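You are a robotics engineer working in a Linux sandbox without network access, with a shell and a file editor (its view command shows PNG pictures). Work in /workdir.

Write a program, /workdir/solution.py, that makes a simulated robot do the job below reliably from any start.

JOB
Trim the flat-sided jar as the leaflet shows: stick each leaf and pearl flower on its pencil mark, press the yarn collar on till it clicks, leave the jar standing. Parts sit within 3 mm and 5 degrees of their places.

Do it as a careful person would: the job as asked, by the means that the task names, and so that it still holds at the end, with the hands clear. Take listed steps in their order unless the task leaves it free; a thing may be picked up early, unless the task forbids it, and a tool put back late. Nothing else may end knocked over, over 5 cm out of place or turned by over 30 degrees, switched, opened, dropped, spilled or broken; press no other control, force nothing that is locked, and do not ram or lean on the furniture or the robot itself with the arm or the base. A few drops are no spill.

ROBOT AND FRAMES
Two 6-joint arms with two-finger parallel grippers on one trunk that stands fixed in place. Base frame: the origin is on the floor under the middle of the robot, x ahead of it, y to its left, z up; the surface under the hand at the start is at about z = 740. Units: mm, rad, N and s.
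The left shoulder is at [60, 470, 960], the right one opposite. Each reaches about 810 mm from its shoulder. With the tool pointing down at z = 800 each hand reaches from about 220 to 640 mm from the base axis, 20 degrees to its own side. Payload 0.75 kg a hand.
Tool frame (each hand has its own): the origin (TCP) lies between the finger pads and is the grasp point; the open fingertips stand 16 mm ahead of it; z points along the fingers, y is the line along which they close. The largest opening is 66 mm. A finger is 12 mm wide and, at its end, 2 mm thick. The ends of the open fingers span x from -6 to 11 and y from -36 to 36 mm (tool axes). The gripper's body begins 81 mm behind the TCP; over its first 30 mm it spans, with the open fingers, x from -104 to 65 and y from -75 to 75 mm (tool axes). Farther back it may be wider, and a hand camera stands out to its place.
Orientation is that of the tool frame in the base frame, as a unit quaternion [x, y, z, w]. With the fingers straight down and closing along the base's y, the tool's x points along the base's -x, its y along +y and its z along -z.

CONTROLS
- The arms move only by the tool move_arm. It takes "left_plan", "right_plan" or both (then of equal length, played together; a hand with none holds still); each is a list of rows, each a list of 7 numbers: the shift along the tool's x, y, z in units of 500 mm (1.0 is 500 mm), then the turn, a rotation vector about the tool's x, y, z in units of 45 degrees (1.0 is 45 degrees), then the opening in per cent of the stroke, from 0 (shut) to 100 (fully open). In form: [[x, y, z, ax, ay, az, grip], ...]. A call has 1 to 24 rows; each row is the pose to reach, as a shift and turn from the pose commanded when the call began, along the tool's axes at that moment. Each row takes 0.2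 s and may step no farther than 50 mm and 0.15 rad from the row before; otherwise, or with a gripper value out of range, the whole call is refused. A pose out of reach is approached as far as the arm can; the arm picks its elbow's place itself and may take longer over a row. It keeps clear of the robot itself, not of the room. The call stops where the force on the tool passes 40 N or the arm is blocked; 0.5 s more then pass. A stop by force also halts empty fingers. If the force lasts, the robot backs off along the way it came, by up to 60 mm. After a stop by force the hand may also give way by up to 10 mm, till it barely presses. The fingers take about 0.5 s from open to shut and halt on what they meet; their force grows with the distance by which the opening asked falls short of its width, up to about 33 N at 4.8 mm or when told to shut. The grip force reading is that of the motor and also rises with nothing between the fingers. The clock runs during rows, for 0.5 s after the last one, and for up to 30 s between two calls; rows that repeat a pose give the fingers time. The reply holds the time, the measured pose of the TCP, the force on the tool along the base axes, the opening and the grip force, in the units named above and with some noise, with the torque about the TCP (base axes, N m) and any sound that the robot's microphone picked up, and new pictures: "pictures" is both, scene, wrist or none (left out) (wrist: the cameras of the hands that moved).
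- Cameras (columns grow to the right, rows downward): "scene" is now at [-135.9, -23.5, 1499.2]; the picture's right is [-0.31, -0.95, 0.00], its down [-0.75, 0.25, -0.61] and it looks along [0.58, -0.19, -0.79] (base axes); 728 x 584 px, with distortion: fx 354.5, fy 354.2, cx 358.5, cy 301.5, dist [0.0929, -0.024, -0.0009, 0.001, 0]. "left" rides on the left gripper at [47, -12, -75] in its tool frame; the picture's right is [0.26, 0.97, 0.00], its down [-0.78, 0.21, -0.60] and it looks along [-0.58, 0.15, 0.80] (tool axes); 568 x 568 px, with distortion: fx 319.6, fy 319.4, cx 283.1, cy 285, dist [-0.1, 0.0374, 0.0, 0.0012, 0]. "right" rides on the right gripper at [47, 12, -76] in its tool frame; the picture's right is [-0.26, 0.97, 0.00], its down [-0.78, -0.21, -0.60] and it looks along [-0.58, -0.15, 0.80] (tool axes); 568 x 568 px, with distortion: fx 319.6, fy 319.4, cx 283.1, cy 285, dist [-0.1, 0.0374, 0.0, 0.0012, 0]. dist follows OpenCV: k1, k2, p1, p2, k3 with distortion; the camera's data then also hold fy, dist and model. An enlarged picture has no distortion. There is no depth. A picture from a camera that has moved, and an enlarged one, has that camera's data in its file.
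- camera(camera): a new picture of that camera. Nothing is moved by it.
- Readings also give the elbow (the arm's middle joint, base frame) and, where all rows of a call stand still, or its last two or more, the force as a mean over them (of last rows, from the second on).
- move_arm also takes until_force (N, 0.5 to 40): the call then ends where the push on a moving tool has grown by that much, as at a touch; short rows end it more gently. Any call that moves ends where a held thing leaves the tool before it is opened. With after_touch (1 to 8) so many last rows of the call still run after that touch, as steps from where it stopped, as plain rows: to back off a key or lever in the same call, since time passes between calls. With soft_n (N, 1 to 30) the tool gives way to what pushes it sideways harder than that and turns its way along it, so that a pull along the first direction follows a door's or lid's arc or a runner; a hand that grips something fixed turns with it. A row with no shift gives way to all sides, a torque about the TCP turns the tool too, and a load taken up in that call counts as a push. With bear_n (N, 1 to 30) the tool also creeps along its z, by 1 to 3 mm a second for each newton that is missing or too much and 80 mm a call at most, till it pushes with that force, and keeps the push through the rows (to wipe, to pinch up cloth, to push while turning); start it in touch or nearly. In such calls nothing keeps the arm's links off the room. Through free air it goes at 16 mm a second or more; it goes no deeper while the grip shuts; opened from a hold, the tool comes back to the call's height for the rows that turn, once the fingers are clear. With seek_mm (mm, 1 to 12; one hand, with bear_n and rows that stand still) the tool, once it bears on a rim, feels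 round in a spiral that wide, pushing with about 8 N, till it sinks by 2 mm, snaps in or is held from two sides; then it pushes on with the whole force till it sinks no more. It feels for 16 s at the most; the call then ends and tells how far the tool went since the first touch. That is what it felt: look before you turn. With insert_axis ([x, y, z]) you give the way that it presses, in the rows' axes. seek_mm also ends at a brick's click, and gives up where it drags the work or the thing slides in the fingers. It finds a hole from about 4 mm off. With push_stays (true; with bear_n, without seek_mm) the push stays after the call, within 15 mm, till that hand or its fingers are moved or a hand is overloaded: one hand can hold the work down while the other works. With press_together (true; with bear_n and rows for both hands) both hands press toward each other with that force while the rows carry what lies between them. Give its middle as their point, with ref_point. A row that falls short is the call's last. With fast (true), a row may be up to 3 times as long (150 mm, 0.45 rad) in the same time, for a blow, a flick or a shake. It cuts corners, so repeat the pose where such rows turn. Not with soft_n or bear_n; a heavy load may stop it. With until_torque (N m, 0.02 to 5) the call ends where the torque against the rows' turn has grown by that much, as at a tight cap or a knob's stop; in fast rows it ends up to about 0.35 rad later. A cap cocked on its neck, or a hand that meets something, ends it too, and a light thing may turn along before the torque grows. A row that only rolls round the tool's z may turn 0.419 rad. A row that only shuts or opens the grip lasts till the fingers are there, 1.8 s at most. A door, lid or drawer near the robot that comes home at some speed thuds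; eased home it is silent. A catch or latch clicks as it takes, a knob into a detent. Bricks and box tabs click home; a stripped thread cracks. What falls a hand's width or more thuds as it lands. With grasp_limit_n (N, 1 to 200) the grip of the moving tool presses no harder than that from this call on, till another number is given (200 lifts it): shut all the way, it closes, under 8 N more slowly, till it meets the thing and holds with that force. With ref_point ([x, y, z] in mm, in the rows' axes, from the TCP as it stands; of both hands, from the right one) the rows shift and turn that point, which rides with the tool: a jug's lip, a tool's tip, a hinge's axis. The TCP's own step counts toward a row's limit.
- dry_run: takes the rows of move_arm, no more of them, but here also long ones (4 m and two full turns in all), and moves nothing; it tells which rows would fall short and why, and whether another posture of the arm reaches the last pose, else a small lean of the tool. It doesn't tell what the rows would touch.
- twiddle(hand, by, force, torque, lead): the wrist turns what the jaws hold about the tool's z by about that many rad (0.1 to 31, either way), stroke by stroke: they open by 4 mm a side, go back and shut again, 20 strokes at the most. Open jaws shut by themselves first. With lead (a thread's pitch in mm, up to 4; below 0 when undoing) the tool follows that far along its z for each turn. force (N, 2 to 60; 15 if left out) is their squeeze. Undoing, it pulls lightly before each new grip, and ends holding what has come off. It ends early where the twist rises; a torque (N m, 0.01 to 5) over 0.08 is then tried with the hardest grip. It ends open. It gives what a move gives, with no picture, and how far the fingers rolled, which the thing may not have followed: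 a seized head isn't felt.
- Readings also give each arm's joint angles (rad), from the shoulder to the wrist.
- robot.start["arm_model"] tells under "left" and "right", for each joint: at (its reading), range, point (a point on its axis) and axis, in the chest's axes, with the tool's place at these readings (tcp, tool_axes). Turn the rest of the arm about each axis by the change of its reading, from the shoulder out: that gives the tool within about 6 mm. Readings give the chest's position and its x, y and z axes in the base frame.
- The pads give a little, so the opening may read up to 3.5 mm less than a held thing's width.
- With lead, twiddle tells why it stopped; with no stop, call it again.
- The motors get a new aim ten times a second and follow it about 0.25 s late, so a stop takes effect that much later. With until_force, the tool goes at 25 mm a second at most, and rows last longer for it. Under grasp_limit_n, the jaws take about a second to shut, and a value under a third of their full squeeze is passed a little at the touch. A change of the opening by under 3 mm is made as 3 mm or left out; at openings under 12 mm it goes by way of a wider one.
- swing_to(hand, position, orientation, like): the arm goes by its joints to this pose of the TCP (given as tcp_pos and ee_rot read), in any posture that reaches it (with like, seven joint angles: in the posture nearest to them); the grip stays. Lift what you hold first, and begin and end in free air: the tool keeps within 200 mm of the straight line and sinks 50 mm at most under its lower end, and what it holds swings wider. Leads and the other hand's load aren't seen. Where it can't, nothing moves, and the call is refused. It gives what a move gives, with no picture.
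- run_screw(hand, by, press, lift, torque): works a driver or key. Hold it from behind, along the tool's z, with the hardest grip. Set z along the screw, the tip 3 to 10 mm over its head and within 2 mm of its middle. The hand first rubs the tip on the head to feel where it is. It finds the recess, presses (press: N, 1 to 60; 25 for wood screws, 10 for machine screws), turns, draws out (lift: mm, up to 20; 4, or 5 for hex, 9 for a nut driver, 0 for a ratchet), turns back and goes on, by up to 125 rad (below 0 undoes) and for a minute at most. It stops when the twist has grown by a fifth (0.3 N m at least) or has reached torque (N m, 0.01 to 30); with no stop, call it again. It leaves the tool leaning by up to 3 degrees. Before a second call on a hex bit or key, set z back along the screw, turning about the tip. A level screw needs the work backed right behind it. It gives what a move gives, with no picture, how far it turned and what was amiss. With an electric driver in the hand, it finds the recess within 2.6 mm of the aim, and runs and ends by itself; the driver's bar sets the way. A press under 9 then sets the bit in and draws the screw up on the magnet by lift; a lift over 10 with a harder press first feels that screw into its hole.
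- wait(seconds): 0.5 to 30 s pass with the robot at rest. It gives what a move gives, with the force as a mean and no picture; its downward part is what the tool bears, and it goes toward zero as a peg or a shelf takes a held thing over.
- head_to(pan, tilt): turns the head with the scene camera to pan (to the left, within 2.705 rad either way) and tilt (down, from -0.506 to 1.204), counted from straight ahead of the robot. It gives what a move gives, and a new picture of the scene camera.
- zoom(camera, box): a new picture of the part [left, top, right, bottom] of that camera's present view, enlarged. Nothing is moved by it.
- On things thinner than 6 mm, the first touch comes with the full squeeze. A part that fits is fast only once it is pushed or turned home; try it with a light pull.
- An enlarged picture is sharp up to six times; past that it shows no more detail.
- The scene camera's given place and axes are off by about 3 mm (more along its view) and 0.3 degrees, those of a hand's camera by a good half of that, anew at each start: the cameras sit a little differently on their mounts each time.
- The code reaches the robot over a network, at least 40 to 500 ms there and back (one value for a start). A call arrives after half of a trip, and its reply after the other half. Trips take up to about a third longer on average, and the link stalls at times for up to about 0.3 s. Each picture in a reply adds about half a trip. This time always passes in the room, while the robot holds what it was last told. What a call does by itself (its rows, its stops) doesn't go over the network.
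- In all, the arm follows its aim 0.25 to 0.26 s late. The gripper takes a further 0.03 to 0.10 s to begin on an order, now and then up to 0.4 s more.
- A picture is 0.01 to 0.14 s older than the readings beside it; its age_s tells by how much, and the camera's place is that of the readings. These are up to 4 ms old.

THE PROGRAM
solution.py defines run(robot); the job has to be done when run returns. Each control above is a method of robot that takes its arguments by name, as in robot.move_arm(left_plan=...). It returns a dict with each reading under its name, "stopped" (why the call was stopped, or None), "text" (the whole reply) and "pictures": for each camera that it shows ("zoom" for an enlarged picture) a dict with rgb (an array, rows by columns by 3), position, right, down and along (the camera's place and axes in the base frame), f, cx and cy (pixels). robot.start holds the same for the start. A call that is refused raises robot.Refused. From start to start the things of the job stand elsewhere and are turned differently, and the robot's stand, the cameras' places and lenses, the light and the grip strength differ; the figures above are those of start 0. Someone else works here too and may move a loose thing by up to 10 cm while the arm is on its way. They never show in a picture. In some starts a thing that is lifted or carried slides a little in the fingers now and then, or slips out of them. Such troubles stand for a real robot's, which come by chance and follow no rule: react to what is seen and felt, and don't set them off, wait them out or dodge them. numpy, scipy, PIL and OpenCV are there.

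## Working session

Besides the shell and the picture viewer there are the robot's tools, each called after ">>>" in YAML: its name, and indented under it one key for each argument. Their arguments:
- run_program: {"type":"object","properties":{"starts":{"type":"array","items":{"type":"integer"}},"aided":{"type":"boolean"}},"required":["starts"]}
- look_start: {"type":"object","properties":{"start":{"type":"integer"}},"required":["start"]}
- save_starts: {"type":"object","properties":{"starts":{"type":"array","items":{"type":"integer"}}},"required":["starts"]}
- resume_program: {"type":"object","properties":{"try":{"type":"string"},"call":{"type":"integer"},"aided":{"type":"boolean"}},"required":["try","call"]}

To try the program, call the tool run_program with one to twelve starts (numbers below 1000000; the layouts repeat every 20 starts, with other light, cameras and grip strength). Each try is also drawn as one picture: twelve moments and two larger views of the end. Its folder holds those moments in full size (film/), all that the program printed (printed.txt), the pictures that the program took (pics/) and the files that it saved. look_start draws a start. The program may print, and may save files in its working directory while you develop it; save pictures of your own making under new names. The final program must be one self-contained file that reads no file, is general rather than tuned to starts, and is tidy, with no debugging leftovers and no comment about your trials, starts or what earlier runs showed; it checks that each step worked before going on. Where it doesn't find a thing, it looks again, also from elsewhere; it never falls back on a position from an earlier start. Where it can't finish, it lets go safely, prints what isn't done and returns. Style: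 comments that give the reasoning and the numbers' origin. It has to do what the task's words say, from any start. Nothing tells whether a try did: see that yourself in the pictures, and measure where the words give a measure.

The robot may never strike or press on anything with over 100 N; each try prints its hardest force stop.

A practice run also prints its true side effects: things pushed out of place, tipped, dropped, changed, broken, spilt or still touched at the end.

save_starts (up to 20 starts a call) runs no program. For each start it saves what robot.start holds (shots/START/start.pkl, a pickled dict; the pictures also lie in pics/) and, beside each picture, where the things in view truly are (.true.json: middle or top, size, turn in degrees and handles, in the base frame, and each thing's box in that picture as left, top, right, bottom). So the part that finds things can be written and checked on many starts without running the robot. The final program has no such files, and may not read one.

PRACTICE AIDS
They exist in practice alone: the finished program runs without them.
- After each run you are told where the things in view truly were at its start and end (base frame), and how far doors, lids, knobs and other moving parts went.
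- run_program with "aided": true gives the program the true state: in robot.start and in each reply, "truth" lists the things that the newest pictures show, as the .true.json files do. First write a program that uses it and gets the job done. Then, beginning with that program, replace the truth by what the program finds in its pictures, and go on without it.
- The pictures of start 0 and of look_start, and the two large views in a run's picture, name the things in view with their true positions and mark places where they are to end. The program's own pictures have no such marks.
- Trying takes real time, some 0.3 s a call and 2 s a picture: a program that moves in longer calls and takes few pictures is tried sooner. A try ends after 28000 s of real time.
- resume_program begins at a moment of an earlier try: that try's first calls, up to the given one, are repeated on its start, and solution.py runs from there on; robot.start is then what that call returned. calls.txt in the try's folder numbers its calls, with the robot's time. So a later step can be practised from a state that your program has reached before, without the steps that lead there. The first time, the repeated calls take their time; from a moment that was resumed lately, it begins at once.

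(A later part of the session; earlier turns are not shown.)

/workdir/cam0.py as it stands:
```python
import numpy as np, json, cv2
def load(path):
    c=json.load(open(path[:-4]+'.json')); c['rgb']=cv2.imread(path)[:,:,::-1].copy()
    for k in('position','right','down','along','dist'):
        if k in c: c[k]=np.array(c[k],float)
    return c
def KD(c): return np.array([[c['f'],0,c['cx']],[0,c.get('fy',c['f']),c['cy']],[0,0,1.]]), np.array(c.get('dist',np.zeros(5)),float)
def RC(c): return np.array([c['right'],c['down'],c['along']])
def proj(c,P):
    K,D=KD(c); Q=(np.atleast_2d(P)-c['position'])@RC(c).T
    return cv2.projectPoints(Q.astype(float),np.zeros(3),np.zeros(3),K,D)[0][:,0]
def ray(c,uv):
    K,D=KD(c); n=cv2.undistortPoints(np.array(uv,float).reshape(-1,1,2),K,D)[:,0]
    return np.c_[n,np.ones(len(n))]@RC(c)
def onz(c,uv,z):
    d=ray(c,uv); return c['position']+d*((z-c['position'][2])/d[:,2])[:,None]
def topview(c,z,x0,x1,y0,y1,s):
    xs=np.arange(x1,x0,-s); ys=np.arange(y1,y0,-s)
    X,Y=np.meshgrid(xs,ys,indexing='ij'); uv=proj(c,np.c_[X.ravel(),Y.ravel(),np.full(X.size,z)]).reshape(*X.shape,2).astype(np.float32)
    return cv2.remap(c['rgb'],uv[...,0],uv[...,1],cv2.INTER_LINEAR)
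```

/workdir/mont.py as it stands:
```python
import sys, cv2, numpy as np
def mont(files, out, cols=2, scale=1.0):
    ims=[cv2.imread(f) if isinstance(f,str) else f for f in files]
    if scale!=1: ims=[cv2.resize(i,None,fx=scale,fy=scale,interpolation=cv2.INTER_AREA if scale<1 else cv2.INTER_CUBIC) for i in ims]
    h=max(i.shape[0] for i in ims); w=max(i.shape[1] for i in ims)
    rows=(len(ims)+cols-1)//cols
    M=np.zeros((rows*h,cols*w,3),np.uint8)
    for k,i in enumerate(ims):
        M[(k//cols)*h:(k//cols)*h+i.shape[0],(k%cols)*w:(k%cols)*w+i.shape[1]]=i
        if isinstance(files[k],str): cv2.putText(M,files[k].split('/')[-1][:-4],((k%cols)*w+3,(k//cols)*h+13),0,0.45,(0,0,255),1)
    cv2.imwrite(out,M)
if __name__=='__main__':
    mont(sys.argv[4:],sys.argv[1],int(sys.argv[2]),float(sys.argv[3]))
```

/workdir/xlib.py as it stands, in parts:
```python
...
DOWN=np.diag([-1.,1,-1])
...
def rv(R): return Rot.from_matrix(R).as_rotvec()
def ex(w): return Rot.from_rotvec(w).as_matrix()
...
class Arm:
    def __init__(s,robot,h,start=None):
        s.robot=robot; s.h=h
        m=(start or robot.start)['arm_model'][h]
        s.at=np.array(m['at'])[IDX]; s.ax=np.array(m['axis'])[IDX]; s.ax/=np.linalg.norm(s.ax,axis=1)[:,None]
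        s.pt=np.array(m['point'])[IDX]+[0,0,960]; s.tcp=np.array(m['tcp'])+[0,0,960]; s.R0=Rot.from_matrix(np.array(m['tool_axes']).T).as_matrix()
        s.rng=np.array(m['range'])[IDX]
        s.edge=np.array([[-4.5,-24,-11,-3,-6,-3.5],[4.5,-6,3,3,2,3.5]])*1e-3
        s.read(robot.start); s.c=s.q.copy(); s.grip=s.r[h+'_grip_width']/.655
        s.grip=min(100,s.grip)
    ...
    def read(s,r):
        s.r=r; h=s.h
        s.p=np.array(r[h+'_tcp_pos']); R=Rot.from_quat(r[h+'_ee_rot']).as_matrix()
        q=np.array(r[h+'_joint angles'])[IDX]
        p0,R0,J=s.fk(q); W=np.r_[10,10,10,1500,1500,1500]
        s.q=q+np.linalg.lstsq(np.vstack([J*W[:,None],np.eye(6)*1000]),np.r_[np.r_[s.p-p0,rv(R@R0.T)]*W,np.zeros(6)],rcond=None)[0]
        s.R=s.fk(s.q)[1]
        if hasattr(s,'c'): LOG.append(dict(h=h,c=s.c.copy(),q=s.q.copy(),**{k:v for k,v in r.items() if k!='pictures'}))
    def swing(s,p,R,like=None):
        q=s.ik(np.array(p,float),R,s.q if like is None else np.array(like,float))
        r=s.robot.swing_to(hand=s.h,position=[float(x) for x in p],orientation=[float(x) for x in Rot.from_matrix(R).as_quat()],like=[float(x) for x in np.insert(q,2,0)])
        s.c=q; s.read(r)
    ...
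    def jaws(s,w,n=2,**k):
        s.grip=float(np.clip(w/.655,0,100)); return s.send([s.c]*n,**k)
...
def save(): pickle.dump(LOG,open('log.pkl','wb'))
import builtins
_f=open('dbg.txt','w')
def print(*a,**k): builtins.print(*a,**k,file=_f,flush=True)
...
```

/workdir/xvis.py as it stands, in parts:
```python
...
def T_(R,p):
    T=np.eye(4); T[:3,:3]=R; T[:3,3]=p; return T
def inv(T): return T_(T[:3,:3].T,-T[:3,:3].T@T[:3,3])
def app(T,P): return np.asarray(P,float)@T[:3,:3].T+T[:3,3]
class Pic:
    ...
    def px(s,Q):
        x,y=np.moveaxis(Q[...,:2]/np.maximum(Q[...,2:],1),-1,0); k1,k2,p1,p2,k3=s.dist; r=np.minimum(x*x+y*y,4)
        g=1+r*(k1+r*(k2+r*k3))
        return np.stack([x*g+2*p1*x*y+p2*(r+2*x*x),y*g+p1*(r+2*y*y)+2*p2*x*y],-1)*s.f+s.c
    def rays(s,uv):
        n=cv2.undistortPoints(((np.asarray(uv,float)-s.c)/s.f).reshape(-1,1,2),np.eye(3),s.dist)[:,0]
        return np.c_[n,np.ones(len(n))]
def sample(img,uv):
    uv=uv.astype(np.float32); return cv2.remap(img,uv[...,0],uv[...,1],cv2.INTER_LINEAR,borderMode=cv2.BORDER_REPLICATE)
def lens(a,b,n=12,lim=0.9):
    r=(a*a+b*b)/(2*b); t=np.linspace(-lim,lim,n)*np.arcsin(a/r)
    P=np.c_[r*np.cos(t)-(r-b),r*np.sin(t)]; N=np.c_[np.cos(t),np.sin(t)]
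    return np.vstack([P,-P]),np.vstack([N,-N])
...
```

```bash
cd /workdir
cat > an3.py <<'EOF'
exec(open('xlib.py').read().split('import builtins')[0]); exec(open('xvis.py').read())
from cam0 import load
from mont import mont
items=[]
for st in range(20):
    s=pickle.load(open(f'shots/{st}/start.pkl','rb'))
    for h in('left','right'):
        pic=Pic(s['pictures'][h]); items.append((pic,inv(T_(Rot.from_quat(s[h+'_ee_rot']).as_matrix(),s[h+'_tcp_pos']))@pic.T,s[h+'_grip_width'],(st,h)))
L=pickle.load(open('runs/003_start0/log.pkl','rb'))
for n,k in(('064',-5),('065',-4)):
    pic=Pic(load(f'runs/003_start0/pics/{n}_left.png')); items.append((pic,items[0][1],L[k]['left_grip_width'],(0,'left')))
keys=sorted(set(i[3] for i in items))
# model: x0,x1 tip corners, far slope, near: y0, slope x, slope y
def lines(m,w,n=8):
    x0,x1,sf,y1,sx,sy,z1=m; A=[];Dd=[];S=[]
    for sg in(-1,1):
        for a,d,lo,hi,o in(([x0,0,16],[1,0,0],1.5,8.5,[0,0,1]),([x0,0,16],[-sf,0,-1],2,30,[-1,0,0]),([x1,y1,16],[sx,sy,-1],2,20,[1,0,0])):
            for t in np.linspace(lo,hi,n):
                A.append((np.array(a)+t*np.array(d)+[0,w/2,0])*[1,sg,1]); Dd.append(np.array(d)*[1,sg,1]); S.append(o)
    return np.array(A),np.array(Dd,float),np.array(S,float)
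def geo(pic,cam,x,m,w):
    I=inv(cam@T_(ex(x[3:]),x[:3])); A,Dd,S=lines(m,w); uv=pic.px(app(I,A)); t=pic.px(app(I,A+Dd*.1))-uv; n=t[:,::-1]*[1,-1]; n/=np.linalg.norm(n,axis=1)[:,None]
    n*=np.sign(((pic.px(app(I,A+S*.1))-uv)*n).sum(1))[:,None]; return uv,n
m=np.array([-2.5,8,.25,2,.3,.25,0]); X={k:np.zeros(6) for k in keys}
imgs=[cv2.GaussianBlur(np.log(p.rgb.astype(np.float32).sum(2)+20),(0,0),.8) for p,*_ in items]
for (pic,cam,w,k),img in list(zip(items,imgs))[:40]:
    best=(-9,); b=cv2.GaussianBlur(img,(0,0),1.5); uv0,n=geo(pic,cam,np.zeros(6),m,w); A=app(inv(cam),lines(m,w)[0])
    g=np.array(np.meshgrid(np.arange(-5,5.1,.5),np.arange(-5,5.1,.5),np.arange(-12,13,1.5))).reshape(3,-1).T
    uv=pic.px(A[None]-g[:,None]); sc=np.clip(sample(b,uv+2*n)-sample(b,uv-2*n),-.5,.5).mean(1); X[k][:3]=g[sc.argmax()]
for W in(8,5,3,2):
    obs=[]
    for (pic,cam,w,k),img in zip(items,imgs):
        uv,n=geo(pic,cam,X[k],m,w); t=np.arange(-W-1,W+1.01,.25); I=np.exp(sample(img,uv[:,None]+t[:,None]*n[:,None])); d=I[:,8:]-I[:,:-8]
        j=d.argmax(1); ok=d.max(1)>.35*I[:,0]; obs.append((uv+t[j+4,None]*n,ok))
    def res(y):
        r=[]
        for (pic,cam,w,k),(o,ok) in zip(items,obs):
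            i=keys.index(k); uv,n=geo(pic,cam,y[7+6*i:13+6*i],y[:7],w); r.append((((o-uv)*n).sum(1)*ok)/.4)
        return np.r_[np.concatenate(r),(y[7:].reshape(-1,6)/[1.2,1.2,4,.003,.003,.003]).ravel(),y[6]]
    import scipy.sparse as sp
    S=np.zeros((len(items)*48+len(keys)*6+1,7+6*len(keys))); S[:len(items)*48,:7]=1; S[-1,6]=1
    for a,it in enumerate(items): i=keys.index(it[3]); S[a*48:a*48+48,7+6*i:13+6*i]=1
    S[len(items)*48:-1,7:]=np.eye(6*len(keys))
    y=least_squares(res,np.r_[m,np.concatenate([X[k] for k in keys])],jac_sparsity=S,loss='soft_l1',x_scale=np.r_[1,1,.03,1,.03,.03,1,[1,1,3,.003,.003,.003]*len(keys)],max_nfev=25).x
    m=y[:7]; X={k:y[7+6*i:13+6*i] for i,k in enumerate(keys)}; r=res(y)[:len(items)*48].reshape(-1,48)*.4
    print(W,np.round(m,3).tolist(),np.median(abs(r)).round(2))
XX=np.array([X[k] for k in keys]); print('mean',XX.mean(0),'std',XX.std(0),'max',abs(XX).max(0)); print(X[6,'left'],X[6,'right'])
print(np.median(r[0:40:2],0).reshape(6,8),np.median(r[1:40:2],0).reshape(6,8),r[40:].reshape(2,6,8).mean(2))
ims=[]
for (pic,cam,w,k) in items[:2]+items[-2:]:
    im=cv2.resize(pic.rgb[140:340,80:480,::-1],None,fx=2,fy=2,interpolation=cv2.INTER_CUBIC)
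    for u in geo(pic,cam,X[k],m,w)[0]: cv2.circle(im,tuple(np.round((u-[80,140]+.5)*2-.5).astype(int)),1,(0,0,255),-1)
    ims.append(im)
mont(ims,'pics/a.png',2)
EOF
time python3 an3.py | tr -s ' '
```

```text
8 [-1.285, 9.131, 0.162, 0.438, 0.253, 0.256, 0.0] 0.16
5 [-1.277, 9.332, 0.163, -0.373, 0.245, 0.289, 0.0] 0.18
3 [-1.296, 9.401, 0.163, -0.888, 0.24, 0.322, 0.0] 0.2
2 [-1.278, 9.28, 0.163, -0.44, 0.249, 0.291, 0.0] 0.21
mean [ 0.02 0.71 -1.33 0. 0. 0. ] std [2.75 1.24 2.51 0. 0.02 0.01] max [4.18 3.32 8.56 0.01 0.03 0.01]
[ 1.84 2.29 -8.56 -0. -0.02 -0.01] [-2.75 2.86 1.27 -0. 0.02 0.01]
[[ 0.02 0.03 0.13 0.04 0.01 0.01 0.01 0.01]
 [ 0.25 0.27 0.2 0.01 -0.16 -0.2 -0.39 -0.54]
 [-1.02 0.05 0.16 0.03 -0. -0.17 -0.03 -0.23]
 [ 0.04 0.01 0.11 -0.03 -0.02 -0.03 -0.02 -0.02]
 [-0.22 -0.06 -0.01 -0.02 0. 0.23 0.23 0.24]
 [-0.27 0.21 0.12 0.11 0.13 0.01 -0.04 -0.01]] [[-0.01 -0.01 -0.02 -0. 0.02 -0.03 -0.04 0.01]
 [-0.25 -0.11 -0.01 0.01 0. 0.16 0.26 0.32]
 [-0.46 0.13 0.23 0.08 0.02 0.04 0.02 -0.03]
 [ 0.22 0.23 -0. -0. -0.01 0.01 -0. -0.02]
 [ 0.26 0.23 0.04 0.02 -0.12 -0.18 -0.24 -0.54]
 [-0.73 0.23 0.09 0.1 0.11 -0.12 -0.08 -0.17]] [[ 0.03 -0.68 0.27 0. -0.59 -0.13]
 [ 0.26 -0.64 1.24 -0.17 -1.19 -0. ]]
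real	0m38.371s
user	0m37.902s
sys	0m0.430s
```

View /workdir/pics/a.png

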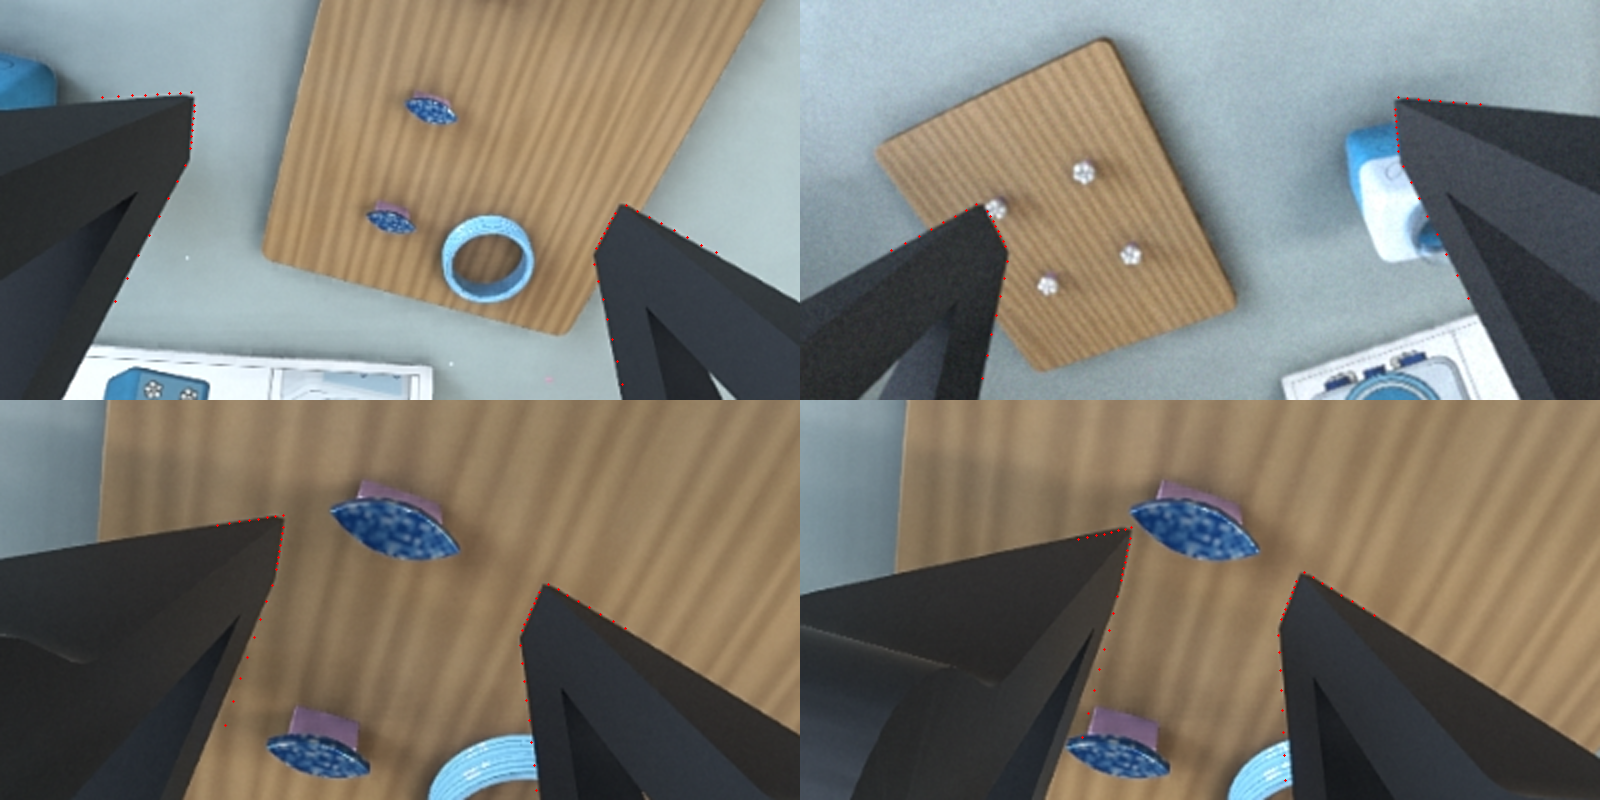

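```bash
cd /workdir; cat > e6.py <<'EOF'
def run(robot):
    out=[]
    for h,sg in(('left',1),('right',-1)):
        a=Arm(robot,h); a.swing([400,sg*560,880],DOWN)
        for w in(66,50,35,20,12):
            a.jaws(w,4); d=robot.zoom(camera=h,box=[142,80,426,364])['pictures']['zoom']
            out.append((h,a.r[h+'_grip_width'],d,inv(T_(Rot.from_quat(a.r[h+'_ee_rot']).as_matrix(),a.p))@Pic(d).T))
    pickle.dump(out,open('tips.pkl','wb'))
EOF
cat xlib.py xvis.py e6.py > solution.py
```

```text
(no output)
```

>>> run_program:
  starts: [6]

```text
start 6: the program ran to its end; ended at 20 s after 22 calls; force stops 0; side effects: none; picture: runs/009_start6/film.png
truly, at the start (base frame, mm): flat-sided jar middle [455.0, 50.0, 804.0], turned -90.0 degrees; glitter leaf middle [342.0, 307.0, 772.0], turned -77.0 degrees; glitter leaf middle [405.0, 322.0, 772.0], turned -77.0 degrees; glitter leaf middle [468.0, 336.0, 772.0], turned -77.0 degrees; large pearl flower middle [389.0, -188.0, 773.0], turned -88.0 degrees; large pearl flower middle [391.0, -263.0, 773.0], turned -71.0 degrees; large pearl flower middle [464.0, -185.0, 773.0], turned -54.0 degrees; large pearl flower middle [466.0, -260.0, 773.0], turned -37.0 degrees; yarn collar middle [444.0, 439.0, 766.0], turned -30.0 degrees; flower board middle [435.0, -231.0, 755.0], turned -88.0 degrees; leaf board middle [397.0, 356.0, 755.0], turned -77.0 degrees
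truly, at the end (base frame, mm): flat-sided jar middle [455.0, 50.0, 804.0], turned -90.0 degrees; glitter leaf middle [342.0, 307.0, 772.0], turned -77.0 degrees; glitter leaf middle [405.0, 322.0, 772.0], turned -77.0 degrees; glitter leaf middle [468.0, 336.0, 772.0], turned -77.0 degrees; large pearl flower middle [389.0, -188.0, 773.0], turned -88.0 degrees; large pearl flower middle [391.0, -263.0, 773.0], turned -71.0 degrees; large pearl flower middle [466.0, -260.0, 773.0], turned -37.0 degrees; yarn collar middle [444.0, 439.0, 766.0], turned -30.0 degrees; leaf board middle [397.0, 356.0, 755.0], turned -77.0 degrees; flower board middle [435.0, -231.0, 755.0], turned -88.0 degrees
```

```bash
cd /workdir; D=$(ls -d runs/*|tail -1); python3 mont.py pics/a.png 5 0.6 $D/pics/*zoom.png
```

```text
(no output)
```

View /workdir/pics/a.png

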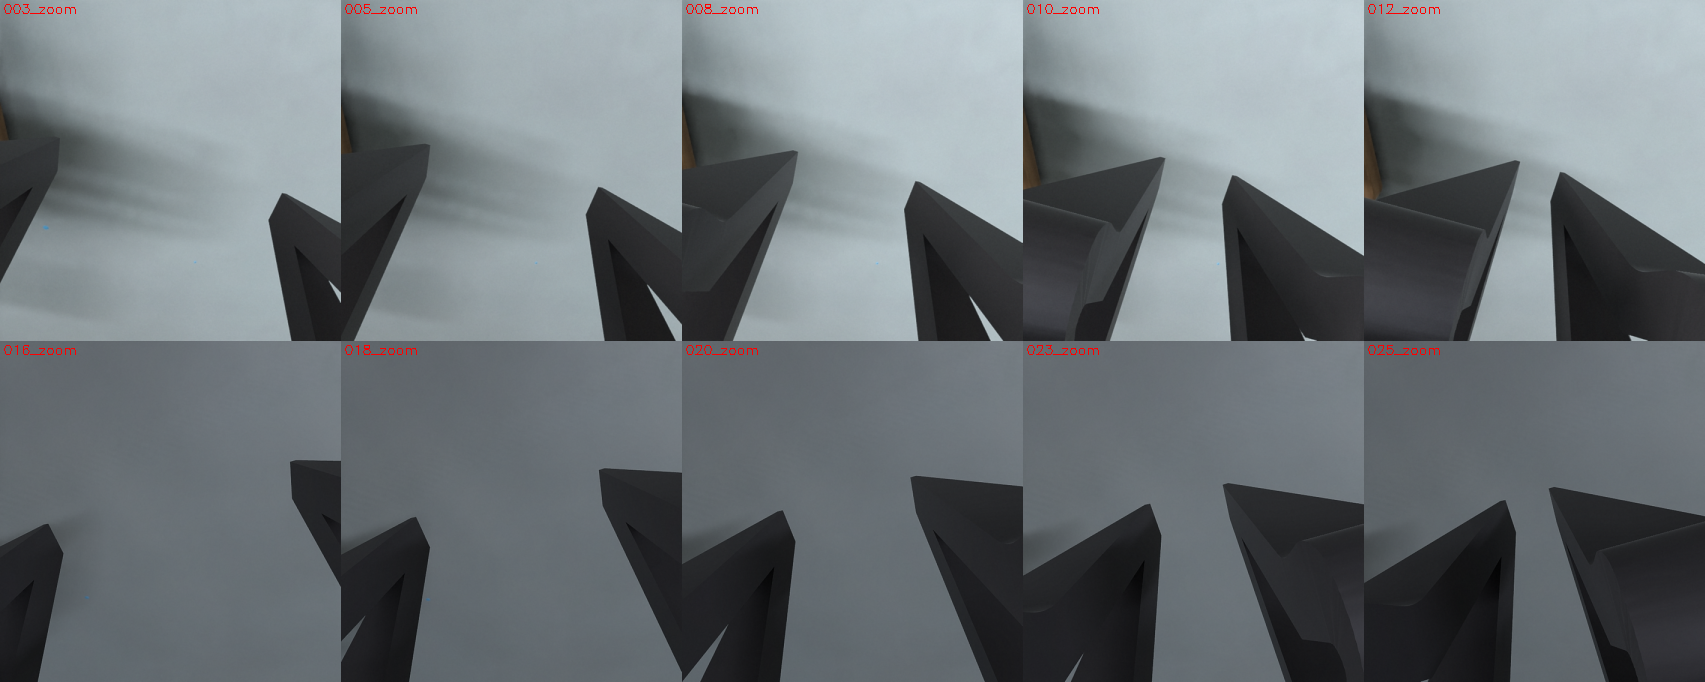

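```bash
cd /workdir; cat > an4.py <<'EOF'
exec(open('xlib.py').read().split('import builtins')[0]); exec(open('xvis.py').read())
out=pickle.load(open('runs/009_start6/tips.pkl','rb'))
items=[(Pic(d),cam,w,int(h=='right')) for h,w,d,cam in out]
def lines(m,w,n=8):
    A=[];Dd=[];S=[]
    for sg in(-1,1):
        for a,d,lo,hi,o in(([0,m[0],16],[1,0,m[1]],0,7.5,[0,-1,0]),([m[2],m[3],16],[-m[4],m[5],-1],2,25,[-1,-1,0]),([m[6],m[7],16],[m[8],m[9],-1],1.5,10,[1,0,0])):
            for t in np.linspace(lo,hi,n):
                A.append((np.array(a)+t*np.array(d)+[0,w/2,0])*[1,sg,1]); Dd.append(np.array(d)*[1,sg,1]); S.append(np.array(o)*[1,sg,1])
    return np.array(A),np.array(Dd,float),np.array(S,float)
def geo(pic,cam,x,m,w):
    I=inv(cam@T_(ex(x[3:]),x[:3])); A,Dd,S=lines(m,w); uv=pic.px(app(I,A)); t=pic.px(app(I,A+Dd*.1))-uv; n=t[:,::-1]*[1,-1]; n/=np.linalg.norm(n,axis=1)[:,None]
    n*=np.sign(((pic.px(app(I,A+S*.1))-uv)*n).sum(1))[:,None]; return uv,n
m0=np.array([0,0,-1.3,0,.2,0,9.3,1,.25,.4]); x0=np.array([1.0,1.0,-7.75,-.0068,.0047,.0035,-.5,1.35,3.04,-.0044,.006,.0044])
y=np.r_[m0,x0]
imgs=[cv2.GaussianBlur(p.rgb.astype(np.float32).sum(2),(0,0),.8) for p,*_ in items]
for W in(14,8,4,3):
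    obs=[]
    for (pic,cam,w,k),img in zip(items,imgs):
        uv,n=geo(pic,cam,y[10+6*k:16+6*k],y[:10],w); t=np.arange(-W-1,W+1.01,.1); I=sample(img,uv[:,None]+t[:,None]*n[:,None]); d=I[:,20:]-I[:,:-20]
        j=d.argmax(1); ok=d.max(1)>.25*I[:,0]; obs.append((uv+t[j+10,None]*n,ok))
    def res(y):
        r=[]
        for (pic,cam,w,k),(o,ok) in zip(items,obs):
            uv,n=geo(pic,cam,y[10+6*k:16+6*k],y[:10],w); r.append((((o-uv)*n).sum(1)*ok)/.3)
        return np.r_[np.concatenate(r),(y[10:]-x0)/([1,1,1,.003,.003,.003]*2),(y[:10]-m0)/[1,.03,3,1,1,1,3,3,1,1]]
    y=least_squares(res,y,loss='soft_l1',x_scale='jac').x; r=res(y)[:480].reshape(-1,48)*.3
    print(W,np.round(y[:10],3).tolist(),np.median(abs(r)).round(2))
print(y[10:13],np.degrees(y[13:16]),y[16:19],np.degrees(y[19:22]),[i[2] for i in items]); print(r.reshape(10,6,8).mean(2))
EOF
python3 an4.py | tr -s ' '
```

```text
14 [-0.036, 0.002, -2.327, -0.032, 0.317, 0.087, 7.338, 2.812, 0.205, 0.455] 0.43
8 [-0.025, -0.001, -2.191, -0.042, 0.329, 0.092, 7.507, 2.876, 0.215, 0.407] 0.48
4 [-0.026, 0.006, -2.436, 0.011, 0.324, 0.09, 7.322, 3.011, 0.216, 0.411] 0.46
3 [-0.023, 0.004, -2.281, 0.003, 0.329, 0.091, 7.407, 2.972, 0.212, 0.424] 0.45
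[-0.12 2.18 -7.65] [-0.39 -0.25 0.08] [-2.5 3.46 1.79] [-0.42 1.35 0.12] [66.1, 49.9, 35.1, 20.0, 11.9, 66.1, 49.9, 35.1, 20.0, 11.9]
[[-0.01 0.95 0. -0.31 0.45 -0.65]
 [-0.51 -0.14 -0.01 -0.49 -0.41 -0.13]
 [ 0.21 0.27 -0.65 0.27 0.15 -0.32]
 [-0.29 -0.34 0.06 0.56 -0.36 0.68]
 [-0.15 -0.28 0.5 0.14 -1.18 1.62]
 [-0.52 -0.57 0.61 0.09 0.3 2.99]
 [-1.89 -1.63 -0.06 1.05 1.57 0.59]
 [ 0.97 0.4 -0.2 -0.06 0.69 0.56]
 [ 0.9 -0.03 -0.23 -0.22 0.38 -0.28]
 [ 1.35 1.11 -2.22 -1.07 -0.81 -1.89]]
```

```bash
cd /workdir; cat >> an4.py <<'EOF'
print()
C={}
for n,((pic,cam,w,k),(o,ok)) in enumerate(zip(items,obs)):
    L=[]
    for j in range(6):
        P=o[j*8:j*8+8]; vx,vy,x0_,y0_=cv2.fitLine(P.astype(np.float32),cv2.DIST_HUBER,0,.01,.01).ravel(); L.append(np.cross([x0_,y0_,1],[x0_+vx,y0_+vy,1]))
    for f in(0,1):
        for c in(1,2):
            p=np.cross(L[3*f],L[3*f+c]); d=cam[:3,:3]@pic.rays(p[:2]/p[2])[0]
            C.setdefault((k,f,c),[]).append((w,d/np.linalg.norm(d),cam[:3,3]))
    print(k,w,cam[:3,3],np.degrees(rv(cam[:3,:3])))
for key,v in C.items():
    sg=2*key[1]-1
    A=np.vstack([np.eye(3)-np.outer(d,d) for w,d,c in v]); b=np.concatenate([(np.eye(3)-np.outer(d,d))@(c-[0,sg*w/2,0]) for w,d,c in v])
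    p=np.linalg.lstsq(A,b,rcond=None)[0]; print(key,p,np.round((A@p-b).reshape(-1,3),2).tolist())
EOF
python3 an4.py | tr -s ' ' | tail -18
```

```text
0 66.1 [ 47.67 -11.74 -74.29] [-31.08 -24. 72.42]
0 49.9 [ 47.92 -11.74 -74.29] [-31.11 -24.07 72.43]
0 35.1 [ 47.92 -11.74 -74.29] [-31.08 -24.06 72.45]
0 20.0 [ 48. -11.84 -74.19] [-31.05 -24.01 72.37]
0 11.9 [ 48.1 -11.74 -74.09] [-31.02 -24. 72.39]
1 66.1 [ 48.02 12.81 -75.35] [-25.53 -33.48 100.79]
1 49.9 [ 47.97 12.61 -75.28] [-25.66 -33.51 100.78]
1 35.1 [ 47.94 12.8 -75.01] [-25.71 -33.43 100.83]
1 20.0 [ 47.81 12.89 -75.12] [-25.65 -33.39 100.91]
1 11.9 [ 47.46 13.14 -74.91] [-25.6 -33.46 100.9 ]
(0, 0, 1) [-3.22 1.21 23.17] [[0.65, -0.16, 0.31], [0.55, 0.02, 0.29], [0.6, -0.0, 0.32], [-0.32, 0.1, -0.17], [-1.48, 0.05, -0.76]]
(0, 0, 2) [ 6.58 1.01 24.14] [[0.56, -0.04, 0.23], [0.18, 0.08, 0.09], [0.02, -0.08, 0.01], [-0.19, 0.03, -0.08], [-0.58, 0.02, -0.24]]
(0, 1, 1) [-3.79 0.94 23.42] [[0.21, 0.02, 0.1], [0.04, -0.06, 0.05], [0.1, 0.02, 0.05], [-0.15, 0.06, -0.09], [-0.2, -0.05, -0.1]]
(0, 1, 2) [ 6.65 0.91 23.41] [[0.27, 0.02, 0.11], [0.1, -0.07, 0.07], [0.11, 0.07, 0.02], [-0.12, 0.03, -0.06], [-0.35, -0.05, -0.14]]
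(1, 0, 1) [ 3.34 2. 14.5 ] [[-0.1, -0.07, -0.08], [-0.0, 0.17, 0.07], [-0.03, -0.14, -0.06], [0.08, 0.05, 0.05], [0.06, -0.02, 0.03]]
(1, 0, 2) [13.51 2.06 14.36] [[-0.07, -0.1, -0.07], [0.06, 0.21, 0.11], [-0.06, -0.12, -0.06], [-0.1, -0.0, -0.04], [0.17, 0.01, 0.07]]
(1, 1, 1) [ 1.68 1.24 18.22] [[-0.04, -0.06, -0.01], [0.18, 0.1, 0.07], [0.09, -0.02, 0.05], [0.06, 0.02, 0.03], [-0.29, -0.05, -0.14]]
(1, 1, 2) [12.32 1.37 18.22] [[-0.04, -0.09, 0.0], [0.08, 0.13, 0.01], [-0.0, -0.01, -0.0], [-0.08, 0.04, -0.03], [0.05, -0.06, 0.01]]
```

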